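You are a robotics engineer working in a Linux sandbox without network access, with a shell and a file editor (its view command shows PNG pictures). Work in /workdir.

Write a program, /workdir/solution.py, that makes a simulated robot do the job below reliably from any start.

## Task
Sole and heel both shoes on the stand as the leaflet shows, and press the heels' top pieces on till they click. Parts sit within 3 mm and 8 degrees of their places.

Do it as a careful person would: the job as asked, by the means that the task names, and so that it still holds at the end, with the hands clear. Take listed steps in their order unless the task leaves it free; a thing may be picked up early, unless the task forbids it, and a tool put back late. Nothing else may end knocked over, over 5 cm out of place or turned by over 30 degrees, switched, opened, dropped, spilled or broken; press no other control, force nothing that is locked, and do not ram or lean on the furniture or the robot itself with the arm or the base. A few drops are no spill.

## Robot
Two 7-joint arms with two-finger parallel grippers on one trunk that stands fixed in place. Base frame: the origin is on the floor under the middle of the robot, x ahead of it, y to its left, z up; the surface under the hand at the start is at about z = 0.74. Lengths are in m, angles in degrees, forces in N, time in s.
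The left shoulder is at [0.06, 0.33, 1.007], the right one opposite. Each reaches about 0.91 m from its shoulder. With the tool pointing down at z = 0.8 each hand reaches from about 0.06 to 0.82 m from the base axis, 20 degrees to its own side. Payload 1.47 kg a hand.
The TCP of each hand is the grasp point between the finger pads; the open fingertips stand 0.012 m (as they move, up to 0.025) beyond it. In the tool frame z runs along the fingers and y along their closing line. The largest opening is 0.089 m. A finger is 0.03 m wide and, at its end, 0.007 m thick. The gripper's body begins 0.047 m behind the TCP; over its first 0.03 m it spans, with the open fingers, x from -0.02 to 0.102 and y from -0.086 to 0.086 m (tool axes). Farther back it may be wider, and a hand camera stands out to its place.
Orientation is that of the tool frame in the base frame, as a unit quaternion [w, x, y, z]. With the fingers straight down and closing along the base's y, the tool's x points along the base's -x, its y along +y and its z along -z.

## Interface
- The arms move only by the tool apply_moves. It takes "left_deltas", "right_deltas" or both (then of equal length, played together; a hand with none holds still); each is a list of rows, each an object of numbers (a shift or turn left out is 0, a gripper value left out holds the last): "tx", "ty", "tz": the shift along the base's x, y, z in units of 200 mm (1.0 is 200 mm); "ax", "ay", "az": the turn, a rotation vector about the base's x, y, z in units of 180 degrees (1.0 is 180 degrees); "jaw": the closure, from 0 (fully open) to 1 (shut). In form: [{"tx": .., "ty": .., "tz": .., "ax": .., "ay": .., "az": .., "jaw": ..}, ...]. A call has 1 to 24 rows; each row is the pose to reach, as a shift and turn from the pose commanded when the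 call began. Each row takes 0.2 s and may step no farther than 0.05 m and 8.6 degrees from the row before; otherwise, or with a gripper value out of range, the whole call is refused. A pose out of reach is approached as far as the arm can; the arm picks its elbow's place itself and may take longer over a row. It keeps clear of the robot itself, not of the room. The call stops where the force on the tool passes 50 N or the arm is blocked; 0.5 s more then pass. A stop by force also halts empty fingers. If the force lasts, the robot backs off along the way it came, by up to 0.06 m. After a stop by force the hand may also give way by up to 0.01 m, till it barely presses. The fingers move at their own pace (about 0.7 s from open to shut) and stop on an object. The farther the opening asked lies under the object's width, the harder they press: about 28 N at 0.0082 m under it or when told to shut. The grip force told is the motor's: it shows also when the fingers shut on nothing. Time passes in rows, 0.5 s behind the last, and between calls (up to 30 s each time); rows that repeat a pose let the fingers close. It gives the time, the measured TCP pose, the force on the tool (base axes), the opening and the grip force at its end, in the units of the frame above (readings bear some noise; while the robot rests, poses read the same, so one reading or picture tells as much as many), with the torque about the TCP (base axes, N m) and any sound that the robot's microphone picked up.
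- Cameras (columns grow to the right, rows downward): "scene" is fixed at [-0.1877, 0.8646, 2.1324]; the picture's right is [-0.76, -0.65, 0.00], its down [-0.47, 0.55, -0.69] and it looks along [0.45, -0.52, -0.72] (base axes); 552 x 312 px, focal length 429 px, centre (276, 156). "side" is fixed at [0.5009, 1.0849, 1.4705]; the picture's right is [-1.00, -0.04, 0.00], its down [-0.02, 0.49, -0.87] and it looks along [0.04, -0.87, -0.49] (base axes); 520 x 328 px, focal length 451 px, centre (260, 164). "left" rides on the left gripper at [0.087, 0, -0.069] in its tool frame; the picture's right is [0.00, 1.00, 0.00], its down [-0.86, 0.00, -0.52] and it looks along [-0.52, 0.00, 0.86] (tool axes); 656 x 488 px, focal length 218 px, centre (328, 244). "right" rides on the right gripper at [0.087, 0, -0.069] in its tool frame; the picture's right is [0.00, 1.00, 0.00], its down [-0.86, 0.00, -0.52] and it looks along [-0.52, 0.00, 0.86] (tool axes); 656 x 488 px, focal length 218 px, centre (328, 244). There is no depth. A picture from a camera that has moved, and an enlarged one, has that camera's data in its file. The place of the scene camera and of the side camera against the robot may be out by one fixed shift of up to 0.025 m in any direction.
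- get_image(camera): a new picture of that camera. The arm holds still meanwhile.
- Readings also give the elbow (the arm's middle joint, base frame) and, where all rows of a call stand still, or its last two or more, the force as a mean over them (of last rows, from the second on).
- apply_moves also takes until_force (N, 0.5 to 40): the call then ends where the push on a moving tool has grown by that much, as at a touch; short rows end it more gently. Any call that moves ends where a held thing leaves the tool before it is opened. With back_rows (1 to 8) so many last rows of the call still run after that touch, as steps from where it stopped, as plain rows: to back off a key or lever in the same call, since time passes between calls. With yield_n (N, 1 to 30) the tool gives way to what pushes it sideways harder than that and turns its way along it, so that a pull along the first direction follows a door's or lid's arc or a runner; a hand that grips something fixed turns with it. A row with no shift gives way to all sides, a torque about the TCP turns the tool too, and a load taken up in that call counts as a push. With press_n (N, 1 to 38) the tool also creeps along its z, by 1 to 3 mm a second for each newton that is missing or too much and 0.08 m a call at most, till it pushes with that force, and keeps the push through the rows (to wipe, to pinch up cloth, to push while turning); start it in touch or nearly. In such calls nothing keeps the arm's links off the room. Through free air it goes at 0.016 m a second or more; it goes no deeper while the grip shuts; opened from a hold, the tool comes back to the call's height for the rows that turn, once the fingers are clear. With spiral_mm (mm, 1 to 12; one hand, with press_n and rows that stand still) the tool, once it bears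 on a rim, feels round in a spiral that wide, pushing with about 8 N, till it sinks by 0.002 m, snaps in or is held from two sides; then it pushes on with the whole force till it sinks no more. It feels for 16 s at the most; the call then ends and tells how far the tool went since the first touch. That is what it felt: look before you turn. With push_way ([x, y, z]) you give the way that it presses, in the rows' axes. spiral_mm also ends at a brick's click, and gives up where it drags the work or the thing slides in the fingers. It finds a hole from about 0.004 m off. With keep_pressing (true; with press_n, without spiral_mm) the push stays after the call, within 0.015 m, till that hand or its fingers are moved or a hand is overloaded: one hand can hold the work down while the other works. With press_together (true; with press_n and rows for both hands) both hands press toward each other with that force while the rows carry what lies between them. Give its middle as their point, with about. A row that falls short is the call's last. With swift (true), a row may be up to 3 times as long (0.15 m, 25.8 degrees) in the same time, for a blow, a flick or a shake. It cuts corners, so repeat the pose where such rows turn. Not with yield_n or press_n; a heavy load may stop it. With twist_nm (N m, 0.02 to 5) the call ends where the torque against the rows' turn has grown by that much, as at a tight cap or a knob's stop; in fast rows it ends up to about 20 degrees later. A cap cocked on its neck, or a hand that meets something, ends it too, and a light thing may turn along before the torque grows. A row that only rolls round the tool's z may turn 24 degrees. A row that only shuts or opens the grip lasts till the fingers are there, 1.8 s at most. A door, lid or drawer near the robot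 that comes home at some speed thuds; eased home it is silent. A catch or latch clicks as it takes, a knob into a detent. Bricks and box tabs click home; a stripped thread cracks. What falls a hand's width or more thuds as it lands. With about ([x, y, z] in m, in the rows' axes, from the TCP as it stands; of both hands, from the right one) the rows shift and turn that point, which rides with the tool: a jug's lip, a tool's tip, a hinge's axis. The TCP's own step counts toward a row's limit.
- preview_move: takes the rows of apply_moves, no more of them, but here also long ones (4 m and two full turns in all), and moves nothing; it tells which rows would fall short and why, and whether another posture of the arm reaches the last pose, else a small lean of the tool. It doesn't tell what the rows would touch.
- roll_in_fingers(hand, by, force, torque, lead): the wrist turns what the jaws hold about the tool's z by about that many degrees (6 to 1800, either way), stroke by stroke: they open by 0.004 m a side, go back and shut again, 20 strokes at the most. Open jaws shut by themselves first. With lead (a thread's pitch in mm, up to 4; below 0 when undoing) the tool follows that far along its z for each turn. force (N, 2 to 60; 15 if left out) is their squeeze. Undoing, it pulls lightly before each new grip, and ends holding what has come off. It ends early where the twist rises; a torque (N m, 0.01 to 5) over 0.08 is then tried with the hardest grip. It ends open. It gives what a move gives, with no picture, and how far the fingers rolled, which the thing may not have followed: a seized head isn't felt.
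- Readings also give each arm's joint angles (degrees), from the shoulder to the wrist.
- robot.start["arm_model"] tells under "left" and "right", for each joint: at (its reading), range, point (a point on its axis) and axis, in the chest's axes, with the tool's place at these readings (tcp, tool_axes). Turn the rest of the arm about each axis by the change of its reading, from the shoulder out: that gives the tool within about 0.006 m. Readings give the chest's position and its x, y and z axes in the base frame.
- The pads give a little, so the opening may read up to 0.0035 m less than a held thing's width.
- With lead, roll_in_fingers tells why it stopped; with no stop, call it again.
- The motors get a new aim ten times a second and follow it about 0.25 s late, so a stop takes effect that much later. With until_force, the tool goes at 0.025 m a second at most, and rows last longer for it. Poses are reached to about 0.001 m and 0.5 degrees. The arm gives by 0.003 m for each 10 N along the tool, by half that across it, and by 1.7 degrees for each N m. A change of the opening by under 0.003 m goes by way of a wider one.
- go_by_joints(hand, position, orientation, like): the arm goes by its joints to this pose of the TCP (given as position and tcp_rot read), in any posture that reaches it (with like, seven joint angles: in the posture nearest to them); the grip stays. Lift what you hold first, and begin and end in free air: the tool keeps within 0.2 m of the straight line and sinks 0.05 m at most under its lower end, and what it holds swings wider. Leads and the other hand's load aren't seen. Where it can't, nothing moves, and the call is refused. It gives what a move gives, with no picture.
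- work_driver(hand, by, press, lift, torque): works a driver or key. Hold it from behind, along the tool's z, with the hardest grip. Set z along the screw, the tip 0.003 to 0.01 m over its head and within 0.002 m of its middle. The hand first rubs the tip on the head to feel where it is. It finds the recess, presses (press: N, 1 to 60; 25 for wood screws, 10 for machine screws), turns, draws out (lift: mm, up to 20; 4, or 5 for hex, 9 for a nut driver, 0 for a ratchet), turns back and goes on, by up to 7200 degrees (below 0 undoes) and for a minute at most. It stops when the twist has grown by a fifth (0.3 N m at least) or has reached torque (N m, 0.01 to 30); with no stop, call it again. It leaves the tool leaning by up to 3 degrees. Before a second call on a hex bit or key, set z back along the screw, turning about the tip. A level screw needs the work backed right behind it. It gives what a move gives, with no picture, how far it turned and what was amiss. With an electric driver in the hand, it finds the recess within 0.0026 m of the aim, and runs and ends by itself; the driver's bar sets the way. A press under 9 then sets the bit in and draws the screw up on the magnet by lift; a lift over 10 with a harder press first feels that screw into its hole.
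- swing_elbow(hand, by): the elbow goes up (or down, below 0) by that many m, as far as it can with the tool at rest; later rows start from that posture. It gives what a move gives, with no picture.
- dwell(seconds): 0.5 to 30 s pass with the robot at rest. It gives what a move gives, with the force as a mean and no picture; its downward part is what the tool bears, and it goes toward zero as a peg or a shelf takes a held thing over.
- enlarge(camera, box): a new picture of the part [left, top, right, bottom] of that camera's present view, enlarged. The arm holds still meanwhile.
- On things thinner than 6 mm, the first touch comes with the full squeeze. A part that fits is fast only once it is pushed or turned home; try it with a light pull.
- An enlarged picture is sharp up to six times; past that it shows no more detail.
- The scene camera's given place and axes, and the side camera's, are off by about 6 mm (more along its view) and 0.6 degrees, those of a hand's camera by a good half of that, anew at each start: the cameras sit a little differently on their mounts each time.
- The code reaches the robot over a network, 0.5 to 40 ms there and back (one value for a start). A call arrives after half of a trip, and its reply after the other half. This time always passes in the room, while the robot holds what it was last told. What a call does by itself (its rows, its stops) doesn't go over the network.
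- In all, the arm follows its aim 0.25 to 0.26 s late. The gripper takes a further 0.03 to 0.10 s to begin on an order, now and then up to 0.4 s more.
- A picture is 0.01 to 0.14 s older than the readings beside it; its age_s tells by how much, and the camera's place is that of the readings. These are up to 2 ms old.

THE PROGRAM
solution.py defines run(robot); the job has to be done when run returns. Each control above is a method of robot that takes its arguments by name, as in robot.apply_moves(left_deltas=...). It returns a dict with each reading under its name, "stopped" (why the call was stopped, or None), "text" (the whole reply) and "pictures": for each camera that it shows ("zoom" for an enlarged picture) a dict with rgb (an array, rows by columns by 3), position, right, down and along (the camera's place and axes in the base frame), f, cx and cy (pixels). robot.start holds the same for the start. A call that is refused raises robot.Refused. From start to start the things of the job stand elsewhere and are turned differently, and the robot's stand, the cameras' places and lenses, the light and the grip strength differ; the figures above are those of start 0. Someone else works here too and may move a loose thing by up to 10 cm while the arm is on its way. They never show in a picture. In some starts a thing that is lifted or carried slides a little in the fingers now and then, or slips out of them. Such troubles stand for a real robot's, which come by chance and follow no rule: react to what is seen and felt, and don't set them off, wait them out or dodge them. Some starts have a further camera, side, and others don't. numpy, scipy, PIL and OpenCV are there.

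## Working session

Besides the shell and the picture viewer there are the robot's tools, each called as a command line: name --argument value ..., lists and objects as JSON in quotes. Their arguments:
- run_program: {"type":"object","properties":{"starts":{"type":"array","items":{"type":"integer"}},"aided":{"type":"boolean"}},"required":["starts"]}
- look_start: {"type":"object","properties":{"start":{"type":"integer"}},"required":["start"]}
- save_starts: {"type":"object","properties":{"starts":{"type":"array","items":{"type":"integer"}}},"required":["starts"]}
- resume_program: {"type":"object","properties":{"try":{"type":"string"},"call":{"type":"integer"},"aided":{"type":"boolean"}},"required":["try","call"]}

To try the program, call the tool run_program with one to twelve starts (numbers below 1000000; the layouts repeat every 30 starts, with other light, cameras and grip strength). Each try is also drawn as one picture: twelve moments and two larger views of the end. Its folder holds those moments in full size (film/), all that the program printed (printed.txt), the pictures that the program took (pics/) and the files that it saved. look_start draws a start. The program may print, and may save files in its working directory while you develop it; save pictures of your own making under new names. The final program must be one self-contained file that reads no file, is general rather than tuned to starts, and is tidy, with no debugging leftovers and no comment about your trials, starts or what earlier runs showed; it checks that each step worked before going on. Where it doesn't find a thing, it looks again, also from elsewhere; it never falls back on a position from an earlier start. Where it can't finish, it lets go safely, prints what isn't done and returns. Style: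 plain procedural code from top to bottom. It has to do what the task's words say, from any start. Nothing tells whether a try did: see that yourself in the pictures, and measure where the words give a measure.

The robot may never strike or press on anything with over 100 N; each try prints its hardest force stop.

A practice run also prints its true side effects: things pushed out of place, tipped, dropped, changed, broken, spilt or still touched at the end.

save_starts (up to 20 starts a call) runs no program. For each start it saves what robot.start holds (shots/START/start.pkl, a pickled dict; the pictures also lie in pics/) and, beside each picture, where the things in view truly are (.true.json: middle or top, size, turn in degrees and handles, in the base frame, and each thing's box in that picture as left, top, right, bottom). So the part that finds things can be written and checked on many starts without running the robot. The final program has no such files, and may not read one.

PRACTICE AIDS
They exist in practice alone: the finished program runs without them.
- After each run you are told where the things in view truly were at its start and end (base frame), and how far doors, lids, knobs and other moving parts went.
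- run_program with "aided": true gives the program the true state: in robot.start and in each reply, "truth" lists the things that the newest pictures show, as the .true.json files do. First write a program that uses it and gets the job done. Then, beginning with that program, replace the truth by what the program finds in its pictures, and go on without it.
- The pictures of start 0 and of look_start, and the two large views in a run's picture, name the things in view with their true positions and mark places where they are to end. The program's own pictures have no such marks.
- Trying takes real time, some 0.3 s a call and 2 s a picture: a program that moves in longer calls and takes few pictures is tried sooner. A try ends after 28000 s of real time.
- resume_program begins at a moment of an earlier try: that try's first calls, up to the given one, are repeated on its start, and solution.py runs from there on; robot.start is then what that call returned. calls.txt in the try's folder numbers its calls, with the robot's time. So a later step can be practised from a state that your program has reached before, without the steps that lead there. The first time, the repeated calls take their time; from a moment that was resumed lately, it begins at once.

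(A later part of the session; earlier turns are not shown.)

View /workdir/v/a.png

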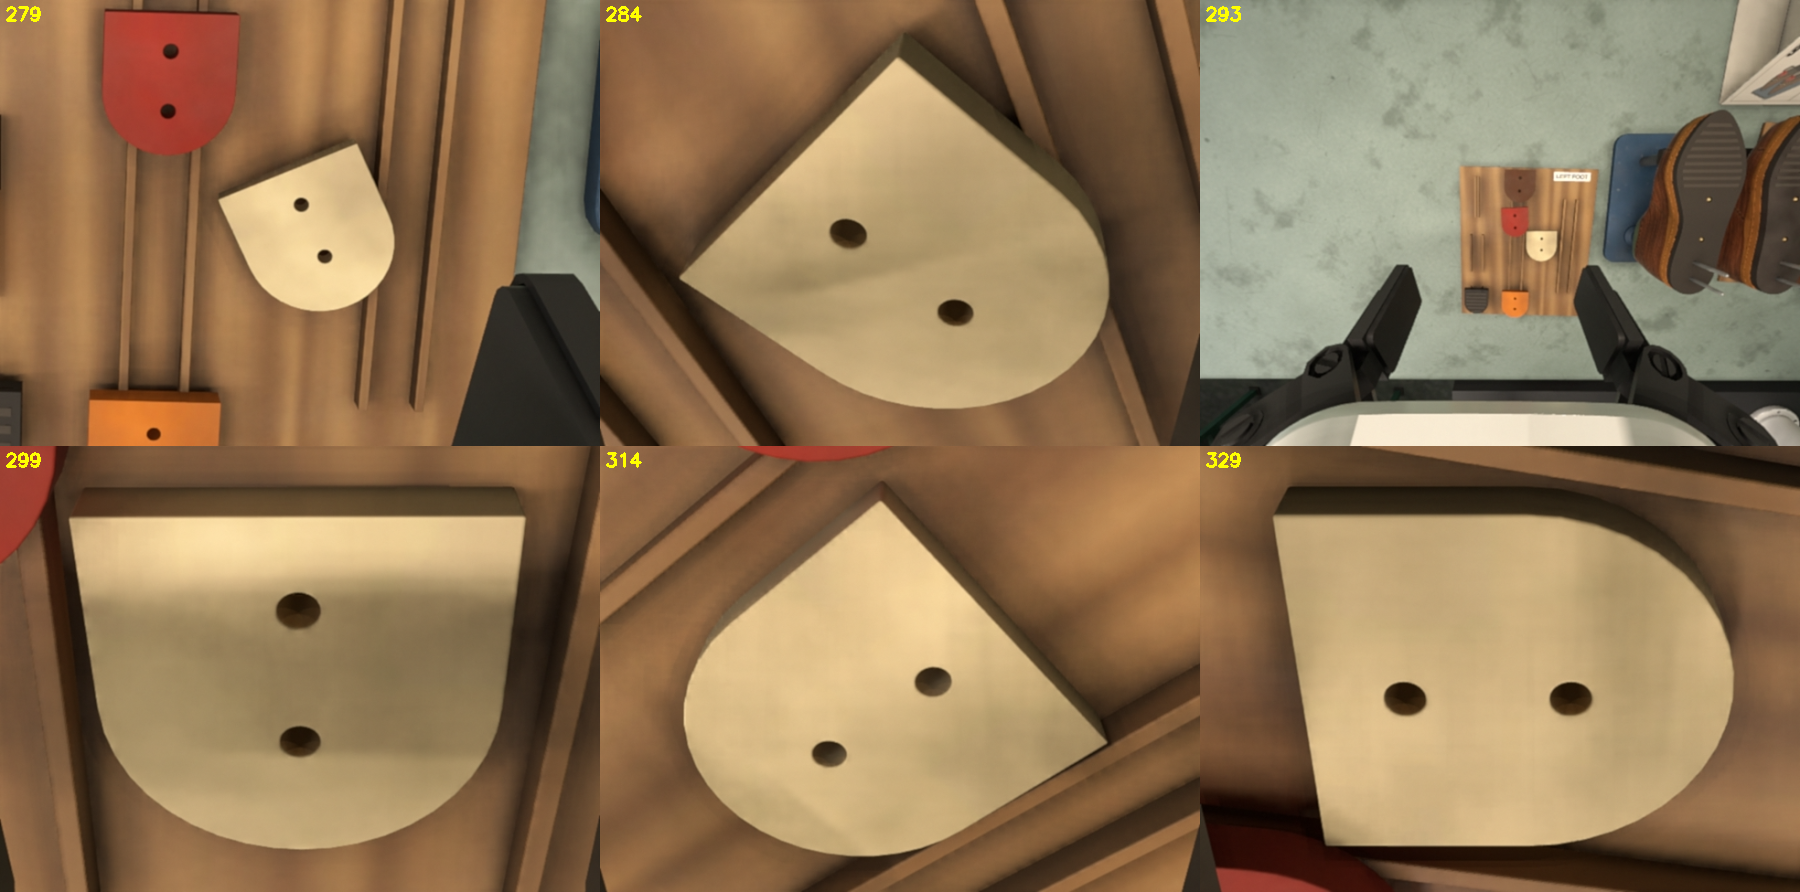

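```bash
cd /workdir && ls && cat mk.sh && wc -l src/*.py && cat src/a_vision.py
```

```text
ba0.py
base.py
c6.npy
g1.py
g2.py
g3.py
g4.py
lg.py
mk.sh
mont.py
nv.sh
old_b1.py
pics
runs
shots
solution.py
solution_v2.py.bak
src
start0
strip.npy
t1.py
t10.py
t11.py
t12.py
t13.py
t14.py
t15.py
t16.py
t2.py
t20.py
t21.py
t22.py
t23.py
t24.py
t25.py
t26.py
t27.py
t28.py
t3.py
t30.py
t31.py
t32.py
t33.py
t34.py
t35.py
t4.py
t5.py
t6.py
t7.py
t8.py
t9.py
tl.py
v
cd /workdir; cat src/a_vision.py src/b_robot.py src/z_dev.py $3 | sed "s/__DROP__/${1:-0}/; s/__PARTS__/${2:-STEPS}/" > solution.py; python3 -c "import ast;ast.parse(open('solution.py').read())"
  421 src/a_vision.py
  648 src/b_robot.py
   21 src/x_flip.py
   30 src/x_test.py
   91 src/z_dev.py
 1211 total
"""Sole and heel two shoes: shank, cork filler, outsole, four heel lifts and a top piece on each.

Each hand works on the shoe and the tray of its own side. Things are found by fitting their
outlines to the hand camera's pictures. Poses are 4 x 4 matrices; lengths are in m, angles in
degrees. A thing's frame lies in its top face, with x toward the toe and z up.
"""
import itertools

import cv2
import numpy as np
from scipy.interpolate import CubicSpline
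from scipy.spatial import cKDTree
from scipy.spatial.transform import Rotation

MM = 0.001
HANDS = ("left", "right")
STEPS = ("shank", "cork filler", "outsole", "cream lift", "brown lift", "orange lift", "red lift",
         "top piece")

# The right shoe in mm, from the middle between its heel pins; the left one is its mirror image.
SOLE = [(-36.8, 0.0), (-34.6, -11.4), (-25.2, -23.1), (-13.0, -28.9), (1.0, -30.9), (21.0, -29.5),
        (43.0, -26.4), (63.0, -24.7), (81.0, -27.8), (98.9, -34.1), (117.0, -40.7), (135.0, -44.3),
        (151.0, -42.6), (169.3, -36.7), (187.9, -26.6), (200.7, -15.9), (205.9, -7.9), (207.0, -1.2),
        (204.3, 6.3), (195.5, 15.9), (179.6, 26.9), (161.2, 35.9), (143.0, 41.6), (125.0, 43.7),
        (106.9, 41.7), (84.9, 37.7), (60.9, 33.9), (35.0, 32.2), (9.0, 31.6), (-11.0, 29.2),
        (-25.2, 23.1), (-34.3, 12.0)]
PINS = [(-12.0, 0.0), (12.0, 0.0)]
PEGS = [(45.0, 4.0), (99.0, 4.0)]
HOLE_RADIUS = 3.1
PIN_HEIGHT = 0.050
PEG_HEIGHT = 0.007
RECESS_DEPTH = 0.006
TREAD_PITCH = 0.008
SHOE_HEIGHT = 0.131
SHOE_SPACING = 0.12
TABLE_Z = 0.74
# From the middle between the heels: the side wall, the leaflet's foot and its left end, and the
# bare patch of table on which a part can be laid down.
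WALL_Y = -0.508
LEAFLET_X, LEAFLET_END = 0.24, 0.07
FREE_X = -0.24

FULL_OPENING = 0.089
EASY_STRETCH, FULL_STRETCH = 0.62, 0.645
# How far the fingertips reach below a part's top face.
GRIP_DEPTHS = {"shank": 0.0055, "cork filler": 0.007, "outsole": 0.0075}
# Other grips than the one a part is fitted with, as x (mm) and yaw in its frame.
SPARE_GRIPS = {"shank": [(22, 0), (-22, 0)], "cork filler": [(-10, 0), (12, 0), (20, -65)],
               "outsole": [(-45, 0), (20, 0)]}
HEEL_GRIPS = [(-5, 90), (-6, 49), (-6, -49)]
# Places to look from: x, and the distance from the shoe toward the hand's own side.
SHOE_LOOKOUTS = ((0.56, 0.15), (0.58, 0.03), (0.52, 0.09))
PART_LOOKOUTS = ((0.60, 0.27), (0.66, 0.22), (0.68, 0.10), (0.56, 0.12), (0.55, 0.0))
# Views of the shoe that calibrate a camera: the tool's x and height over the shoe, its yaw and lean.
CALIBRATION_VIEWS = ((-0.04, 0.19, 0, 20), (0.0, 0.11, 50, 15), (-0.02, 0.10, 0, 3), (0.0, 0.11, -50, 15),
                     (0.05, 0.09, 0, 15), (0.125, 0.07, 0, 20))

# Colours of the top faces as log(red / green), log(blue / green), and their usual brightness.
COLOURS = {"shoe": (0.45, -0.58, 0.0), "shank": (-0.27, 0.36, -0.3), "cork filler": (0.32, -0.66, 0.1),
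           "outsole": (0.10, -0.03, -0.7), "cream lift": (0.09, -0.28, 0.5),
           "brown lift": (0.38, -0.20, -0.6), "orange lift": (0.58, -0.85, 0.1),
           "red lift": (0.90, -0.08, -0.4), "top piece": (0.03, -0.02, -0.8)}


# ---------------------------------------------------------------- poses

def pose(position=(0, 0, 0), yaw=0.0, pitch=0.0, roll=0.0):
    matrix = np.eye(4)
    matrix[:3, :3] = Rotation.from_euler("ZYX", [yaw, pitch, roll], degrees=True).as_matrix()
    matrix[:3, 3] = position
    return matrix


def nudged(matrix, change):
    """The pose shifted by change[:3] and turned by change[3:] (radians), both in its own axes."""
    step = np.eye(4)
    step[:3, :3] = Rotation.from_rotvec(change[3:]).as_matrix()
    step[:3, 3] = change[:3]
    return matrix @ step


def difference(first, second):
    """The change that nudged() needs to get from the first pose to the second."""
    step = np.linalg.inv(first) @ second
    return np.r_[step[:3, 3], Rotation.from_matrix(step[:3, :3]).as_rotvec()]


def shifted(matrix, x=0.0, y=0.0, z=0.0):
    return pose((x, y, z)) @ matrix


def carry(matrix, points):
    return points @ matrix[:3, :3].T + matrix[:3, 3]


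def yaw_of(matrix):
    return np.degrees(np.arctan2(matrix[1, 0], matrix[0, 0]))


def wrapped(angle):
    return (angle + 180) % 360 - 180


def slope_of(matrix):
    return np.degrees(np.arccos(np.clip(matrix[2, 2], -1, 1)))


# ---------------------------------------------------------------- shapes

def arc(x, y, radius, start, end):
    angles = np.radians(np.linspace(start, end, 60))
    return np.c_[x + radius * np.cos(angles), y + radius * np.sin(angles)]


def walk(polygon, step):
    """Evenly spaced points round an anticlockwise polygon, with outward normals; corners left out."""
    ring = np.vstack([polygon, polygon[:1]])
    length = np.r_[0, np.cumsum(np.linalg.norm(np.diff(ring, axis=0), axis=1))]
    places = np.linspace(0, length[-1], int(length[-1] / step), endpoint=False)
    before, points, after = (np.c_[tuple(np.interp((places + d) % length[-1], length, c) for c in ring.T)]
                             for d in (-0.8, 0, 0.8))
    chord = after - before
    span = np.linalg.norm(chord, axis=1)
    smooth = span > 1.58
    return points[smooth], (np.c_[chord[:, 1], -chord[:, 0]] / span[:, None])[smooth]


def sole_outline(inset=0.0, rear=-np.inf):
    """The sole's outline, drawn in by inset and cut off square at x = rear."""
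    knots = np.array(SOLE + SOLE[:1])
    length = np.r_[0, np.cumsum(np.linalg.norm(np.diff(knots, axis=0), axis=1))]
    rim = CubicSpline(length, knots, bc_type="periodic")(np.arange(0, length[-1], 0.2))
    points, normals = walk(rim, 0.2)
    points = points - inset * normals
    return points[(cKDTree(rim).query(points)[0] > inset - 0.02) & (points[:, 0] >= rear)]


def heel_outline(layer):
    radius, rear = 30.0 - 1.25 * layer, -35.4 + 1.75 * layer
    return np.vstack([[(27.0, -radius), (27.0, radius)], arc(rear + radius, 0, radius, 90, 270)])


def shank_outline():
    return np.vstack([arc(104.5, 5, 6.5, 0, 90), arc(39.5, 5, 6.5, 90, 180),
                      arc(39.5, 3, 6.5, 180, 270), arc(104.5, 3, 6.5, 270, 360)])


def make_shape(name, hand, outline, openings, grip, top, thickness):
    """A flat thing. Its frame lies at the grip (x, y, yaw), which is seated at the height top (all mm)."""
    mirror = -1 if hand == "left" else 1
    seat = pose(np.array([grip[0], mirror * grip[1], top]) * MM, mirror * grip[2])

    def local(points, origin=grip[:2]):
        return np.c_[(points - origin) * (1, mirror), np.zeros(len(points))] @ seat[:3, :3]

    def within(polygon, points):
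        ring = polygon.astype(np.float32)
        return np.array([cv2.pointPolygonTest(ring, (float(x), float(y)), True) for x, y in points])

    step = 3.0 if np.ptp(outline[:, 0]) > 100 else 1.5
    loops = [walk(outline, step)]
    for opening in openings:
        points, normals = walk(opening, min(step, np.ptp(opening[:, 0]) / 4))
        loops.append((points, -normals))
    grid = np.mgrid[-40:210:step * 2, -45:45:step * 1.5].reshape(2, -1).T
    grid = grid[within(outline, grid) > 2.5]
    for opening in openings:
        grid = grid[within(opening, grid) < -2.5]
    rim, grips = local(loops[0][0]) * MM, []
    for x, yaw in [(0, 0)] + SPARE_GRIPS.get(name, HEEL_GRIPS):
        frame = pose((x * MM, 0, 0), mirror * yaw)
        points = carry(np.linalg.inv(frame), rim)
        across = points[np.abs(points[:, 0]) < 0.015, 1]
        grips.append((frame @ pose((0, (across.max() + across.min()) / 2, 0)), np.ptp(across)))
    return {"name": name, "rim": rim, "thickness": thickness * MM, "grips": grips, "upside_down": False,
            "points": local(np.vstack([loop[0] for loop in loops])) * MM,
            "normals": local(np.vstack([loop[1] for loop in loops]), 0),
            "face": local(grid) * MM, "seat": seat}


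def make_shapes(hand):
    def holes(centres):
        return [arc(x, y, HOLE_RADIUS, 0, 354) for x, y in centres]

    table = [("shoe", sole_outline(), [sole_outline(14.65, 30.2)], (0, 0, 0), 0, 6),
             ("shank", shank_outline(), holes(PEGS), (72, 4, 0), 0, 6),
             ("cork filler", sole_outline(15.85, 114.2), [], (134, -0.7, -12), 0, 6),
             ("outsole", sole_outline(), holes(PINS + PEGS), (52, 3.6, 4), 8, 8),
             ("top piece", heel_outline(4), [], (2, 0, 0), 54, 9)]
    table += [(name, heel_outline(layer), holes(PINS), (2, 0, 0), 17 + 9 * layer, 9)
              for layer, name in enumerate(STEPS[3:7])]
    shapes = {row[0]: make_shape(row[0], hand, *row[1:]) for row in table}
    for row in (table[2], table[4]):
        mirrored = make_shape(row[0], HANDS[hand == "left"], *row[1:])
        shapes[row[0]]["underside"] = dict(mirrored, upside_down=True)
    return shapes


# ---------------------------------------------------------------- pictures

def fingertip_reach(opening):
    """How far the fingertips stand beyond the TCP; they swing forward as they close."""
    return np.sqrt(0.055 ** 2 - (opening / 2 - 0.009) ** 2) - 0.030


def camera_of(picture):
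    camera = np.eye(4)
    axes = np.column_stack([picture["right"], picture["down"], picture["along"]])
    camera[:3, :3] = Rotation.from_matrix(axes).as_matrix()
    camera[:3, 3] = picture["position"]
    return camera


def make_view(picture, camera_on_tool, opening):
    camera = camera_of(picture)
    return {"image": cv2.GaussianBlur(np.asarray(picture["rgb"], np.float32), (0, 0), 0.8),
            "camera": camera, "f": picture["f"], "centre": np.array([picture["cx"], picture["cy"]]) - 0.5,
            "tool": camera @ np.linalg.inv(camera_on_tool), "opening": opening}


def project(view, mount, points):
    """Pixels and depths of points, for a camera that sits off its given place by mount."""
    seen = carry(np.linalg.inv(nudged(view["camera"], mount)), points)
    depth = np.maximum(seen[..., 2], 1e-3)
    return view["centre"] + view["f"] * seen[..., :2] / depth[..., None], depth


def in_sight(view, mount, points):
    """Which points are in the picture and not hidden by the hand's own fingers or body."""
    pixels, _ = project(view, mount, points)
    clear = ((pixels > 4) & (pixels < np.array(view["image"].shape[1::-1]) - 5)).all(-1)
    to_tool = np.linalg.inv(view["tool"])
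    eye = (to_tool @ nudged(view["camera"], mount))[:3, 3]
    rays = carry(to_tool, points) - eye + 1e-12
    half, tip = view["opening"] / 2, fingertip_reach(view["opening"])
    boxes = [((-0.04, -0.09, -0.10), (0.04, 0.09, -0.050))]
    for side in (1, -1):
        boxes += [((-0.016, side * (half - MM), tip - 0.045), (0.016, side * (half + 0.011), tip + MM)),
                  ((-0.016, side * (half - MM), -0.06), (0.016, side * (half + 0.035), tip - 0.035))]
    for corner, opposite in boxes:
        first, second = (corner - eye) / rays, (opposite - eye) / rays
        enter, leave = np.minimum(first, second).max(-1), np.maximum(first, second).min(-1)
        clear &= (enter > leave) | (enter > 1) | (leave < 0)
    return clear


def sample(image, pixels):
    pixels = np.atleast_3d(pixels.T).T.astype(np.float32)
    return cv2.remap(image, pixels[..., 0], pixels[..., 1], cv2.INTER_LINEAR, borderMode=cv2.BORDER_REPLICATE)


def tint(rgb):
    """log(red / green), log(blue / green) and log(brightness)."""
    logs = np.log(rgb + 8.0)
    return np.stack([logs[..., 0] - logs[..., 1], logs[..., 2] - logs[..., 1],
                     np.log(rgb.mean(-1) + 8.0) - np.log(110.0)], -1)


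def face_tints(view, mount, shape, placed):
    """The points of the top face that are in sight, and their tints."""
    points = shape["face"][in_sight(view, mount, carry(placed, shape["face"]))]
    if len(points) < 5:
        return None, None
    return points, tint(sample(view["image"], project(view, mount, carry(placed, points))[0])).reshape(-1, 3)


def colour_misfit(tints, name):
    """About 1 at the limit of what light and camera can make of this thing's colour."""
    return np.linalg.norm((tints - COLOURS[name]) / (0.22, 0.28, 0.9), axis=-1)


def shows_tread(view, mount, placed):
    """Whether the top piece shows the stripes of its tread rather than its plain underside."""
    points = np.mgrid[-20:20:0.5, -10:11:20, 0:1].reshape(3, -1).T * MM
    brightness = tint(sample(view["image"], project(view, mount, carry(placed, points))[0]))[..., 2].ravel()
    return abs(np.mean((brightness - brightness.mean()) * np.exp(2j * np.pi * points[:, 0] / TREAD_PITCH))) > 0.035


# ---------------------------------------------------------------- fitting outlines

def find_edges(view, mount, shape, placed, reach):
    """Looks across the outline, as far as reach, for the edge of the thing's top face.

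    Gives the outline's points that are in sight, the edge's pixel and normal at each of them,
    the metres per pixel there, and a weight that is 0 where no edge was seen.
    """
    face, tints = face_tints(view, mount, shape, placed)
    shown = in_sight(view, mount, carry(placed, shape["points"]))
    if face is None or shown.sum() < 10:
        return None
    points, normals = shape["points"][shown], shape["normals"][shown]
    pixels, depth = project(view, mount, carry(placed, points))
    ahead, outward = (project(view, mount, carry(placed, points + 1e-4 * way))[0] - pixels
                      for way in (np.cross((0, 0, 1), normals), normals))
    ahead /= np.linalg.norm(ahead, axis=1)[:, None] + 1e-12
    across = np.c_[ahead[:, 1], -ahead[:, 0]]
    across *= np.sign((across * outward).sum(1))[:, None]
    scale = depth / view["f"]
    span = np.maximum(reach / scale, 2.0)
    step = max(0.5, np.median(span) / 25)
    inset = int(np.ceil(max(2.5, 1.5 * view["f"] / 218, 2 * step) / step))
    count = int(np.median(span) * 1.2 / step) + inset + 2
    offsets = np.arange(-count, count + 1) * step
    lines = pixels[:, None] + offsets[None, :, None] * across[:, None]
    image = view["image"] if step < 1 else cv2.GaussianBlur(view["image"], (0, 0), 0.7 * step)
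    profile = sum(sample(image, lines + d * ahead[:, None]) for d in (-1.5, 0, 1.5)) / 3
    change = np.linalg.norm(np.gradient(profile, axis=1), axis=2)
    behind, beyond = np.roll(profile, inset, axis=1), np.roll(profile, -inset, axis=1)
    contrast = np.linalg.norm(np.log((behind + 15) / (beyond + 15)), axis=2)
    usual = np.median(tints, axis=0)
    unlike = tint(behind) - usual
    # Shadows cross the face, so the brightness may also be that of the face nearby.
    nearby = tints[cKDTree(face).query(points)[1], 2:] - usual[2]
    unlike[..., 2] -= np.clip(unlike[..., 2], np.minimum(nearby, 0), np.maximum(nearby, 0))
    alike = np.exp(-0.5 * ((unlike / (0.14, 0.18, 0.35)) ** 2).sum(2))
    steepest = cv2.dilate(change, np.ones((1, 2 * inset + 1)))
    merit = np.minimum(contrast / 0.3, 1) * (change / (steepest + 1e-6)) ** 2 * alike
    merit *= (change >= np.roll(change, 1, axis=1)) & (change > np.roll(change, -1, axis=1))
    merit[:, :inset] = merit[:, -inset:] = 0
    merit *= np.abs(offsets) < 1.2 * span[:, None]
    best = (merit * np.exp(-(offsets / span[:, None]) ** 2)).argmax(1).clip(1, 2 * count - 1)
    rows = np.arange(len(best))
    low, peak, high = (change[rows, best + d] for d in (-1, 0, 1))
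    fine = np.clip(0.5 * (high - low) / np.maximum(2 * peak - low - high, 1e-6), -0.5, 0.5)
    weight = np.where(merit[rows, best] > 0.15, merit[rows, best], 0)
    # A side wall seen as a thin strip blurs into the edge.
    foot = project(view, mount, carry(placed, points - (0, 0, shape["thickness"])))[0]
    wall = ((foot - pixels) * across).sum(1).clip(0)
    strip = np.where(wall < 2 * inset * step, wall, 0)
    weight *= np.where(wall > strip, 0.5, 1 / (1 + (strip * scale / (0.3 * MM)) ** 2))
    return points, pixels + (offsets[best] + fine * step - 0.3 * strip.clip(0, 3))[:, None] * across, across, scale, weight


def misses(view, mount, placed, edges):
    points, found, across, scale, _ = edges
    return ((project(view, mount, carry(placed, points))[0] - found) * across).sum(1) * scale


def fit(views, mount, shape, placed, reaches, leeway=(20, 20, 20, 10, 10, 30), calibrate=False):
    """Moves the pose, and with calibrate the camera's mount too, till the outline meets the edges.

    leeway is how far the first pose may be off (mm, degrees). Gives the pose, the mount and, for
    each view, the share of the outline in sight that lies on an edge.
    """
    first = placed
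    units = np.tile(np.repeat([MM, np.radians(1)], 3), 2)
    sigma = np.r_[leeway, 4, 4, 4, 0.5, 0.5, 0.5] * units
    free = 12 if calibrate else 6
    for reach in reaches:
        seen = [(view, find_edges(view, mount, shape, placed, reach * MM)) for view in views]
        seen = [(view, edges) for view, edges in seen if edges is not None]
        if not seen:
            break
        weight = np.concatenate([edges[4] for _, edges in seen])
        noise = max(0.15, reach / 4) * MM

        def errors(change):
            return np.concatenate([misses(view, mount + change[6:], nudged(placed, change[:6]), edges)
                                   for view, edges in seen])

        start = errors(np.zeros(12))
        slopes = np.column_stack([(errors(1e-5 * unit) - start) / 1e-5 for unit in np.eye(12)[:free]])
        drift, change = np.r_[difference(first, placed), mount][:free], np.zeros(12)
        for _ in range(6):
            trust = weight / (1 + ((start + slopes @ change[:free]) / noise) ** 2) / (2 * noise) ** 2
            change[:free] = -np.linalg.solve((slopes.T * trust) @ slopes + np.diag(sigma[:free] ** -2),
                                             (slopes.T * trust) @ start + drift / sigma[:free] ** 2)
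        placed, mount = nudged(placed, change[:6]), mount + change[6:]
    return placed, mount, [agreement(view, mount, shape, placed) for view in views]


def agreement(view, mount, shape, placed):
    edges = find_edges(view, mount, shape, placed, MM)
    if edges is None or len(edges[0]) < 0.35 * len(shape["points"]):
        return 0.0
    near = np.abs(misses(view, mount, placed, edges)) < np.maximum(0.4 * MM, 0.7 * edges[3])
    return float(np.mean(near & (edges[4] > 0)))


def candidates(view, mount, shape, height, centre, half_x, half_y):
    """The two likeliest level poses of the thing at this height, from its colour and outline."""
    cell = max(1.5 * MM, half_x / 170)
    extent = np.abs(shape["rim"]).max() * 1.1
    ticks = np.arange(-half_x - extent, half_x + extent, cell)
    ground = np.dstack(np.meshgrid(centre[0] + ticks, centre[1] + ticks) + (np.full((len(ticks),) * 2, height),))
    clear = in_sight(view, mount, ground)
    pixels, depth = project(view, mount, ground)
    blur = max(0.4 * cell * view["f"] / np.median(depth[clear]), 0.3) if clear.any() else 1
    plan = sample(cv2.GaussianBlur(view["image"], (0, 0), blur), pixels)
    match = np.exp(-colour_misfit(tint(plan), shape["name"]) ** 4).astype(np.float32) * clear
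    logs = cv2.GaussianBlur(np.log(plan + 15), (0, 0), 0.8)
    along_y, along_x = np.gradient(logs, axis=(0, 1))
    edge = [np.linalg.norm(along_x * np.cos(a) + along_y * np.sin(a), axis=2) for a in np.arange(12) * np.pi / 12]
    strongest = np.max(edge, axis=0)
    edge = np.array([cv2.dilate(np.minimum(e / 0.15, 1) * (e / (strongest + 1e-6)) ** 6 * clear, np.ones((2, 2)))
                     for e in edge])
    probe = 13 if shape["name"] == "shoe" else 5
    allowed = (cv2.blur(match, (probe, probe)) > 0.4) & (np.abs(ticks) < half_x) & (np.abs(ticks) < half_y)[:, None]
    rows, columns = np.nonzero(allowed[::2, ::2])
    if not len(rows):
        return []
    spots = (rows * len(ticks) + columns) * 2
    every = max(1, len(shape["rim"]) // 60)
    rim, normals = shape["rim"][::every], shape["normals"][:len(shape["rim"]):every]
    face = shape["face"][::max(1, len(shape["face"]) // 30)]
    yaws = np.arange(-180, 180, 3 if extent > 0.1 else 6)
    scores = []
    for yaw in yaws:
        turn = pose(yaw=yaw)
        ways = carry(turn, normals)
        layer = np.round(np.arctan2(ways[:, 1], ways[:, 0]) / np.pi * 12).astype(int) % 12
        on_rim, on_face = (np.round(carry(turn, p)[:, :2] / cell).astype(int) @ (1, len(ticks)) for p in (rim, face))
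        scores.append(edge.ravel()[spots[:, None] + on_rim + layer * match.size].mean(1)
                      * match.ravel()[spots[:, None] + on_face].mean(1))
    scores, places, found = np.array(scores), ground.reshape(-1, 3)[spots], []
    while len(found) < 2 and scores.max() > 0.25:
        turn, spot = np.unravel_index(scores.argmax(), scores.shape)
        found.append(pose(places[spot], yaws[turn]))
        similar = np.abs(wrapped(yaws - yaws[turn])) < 30
        scores[np.ix_(similar, np.linalg.norm(places - places[spot], axis=1) < 0.015)] = 0
    return found
```

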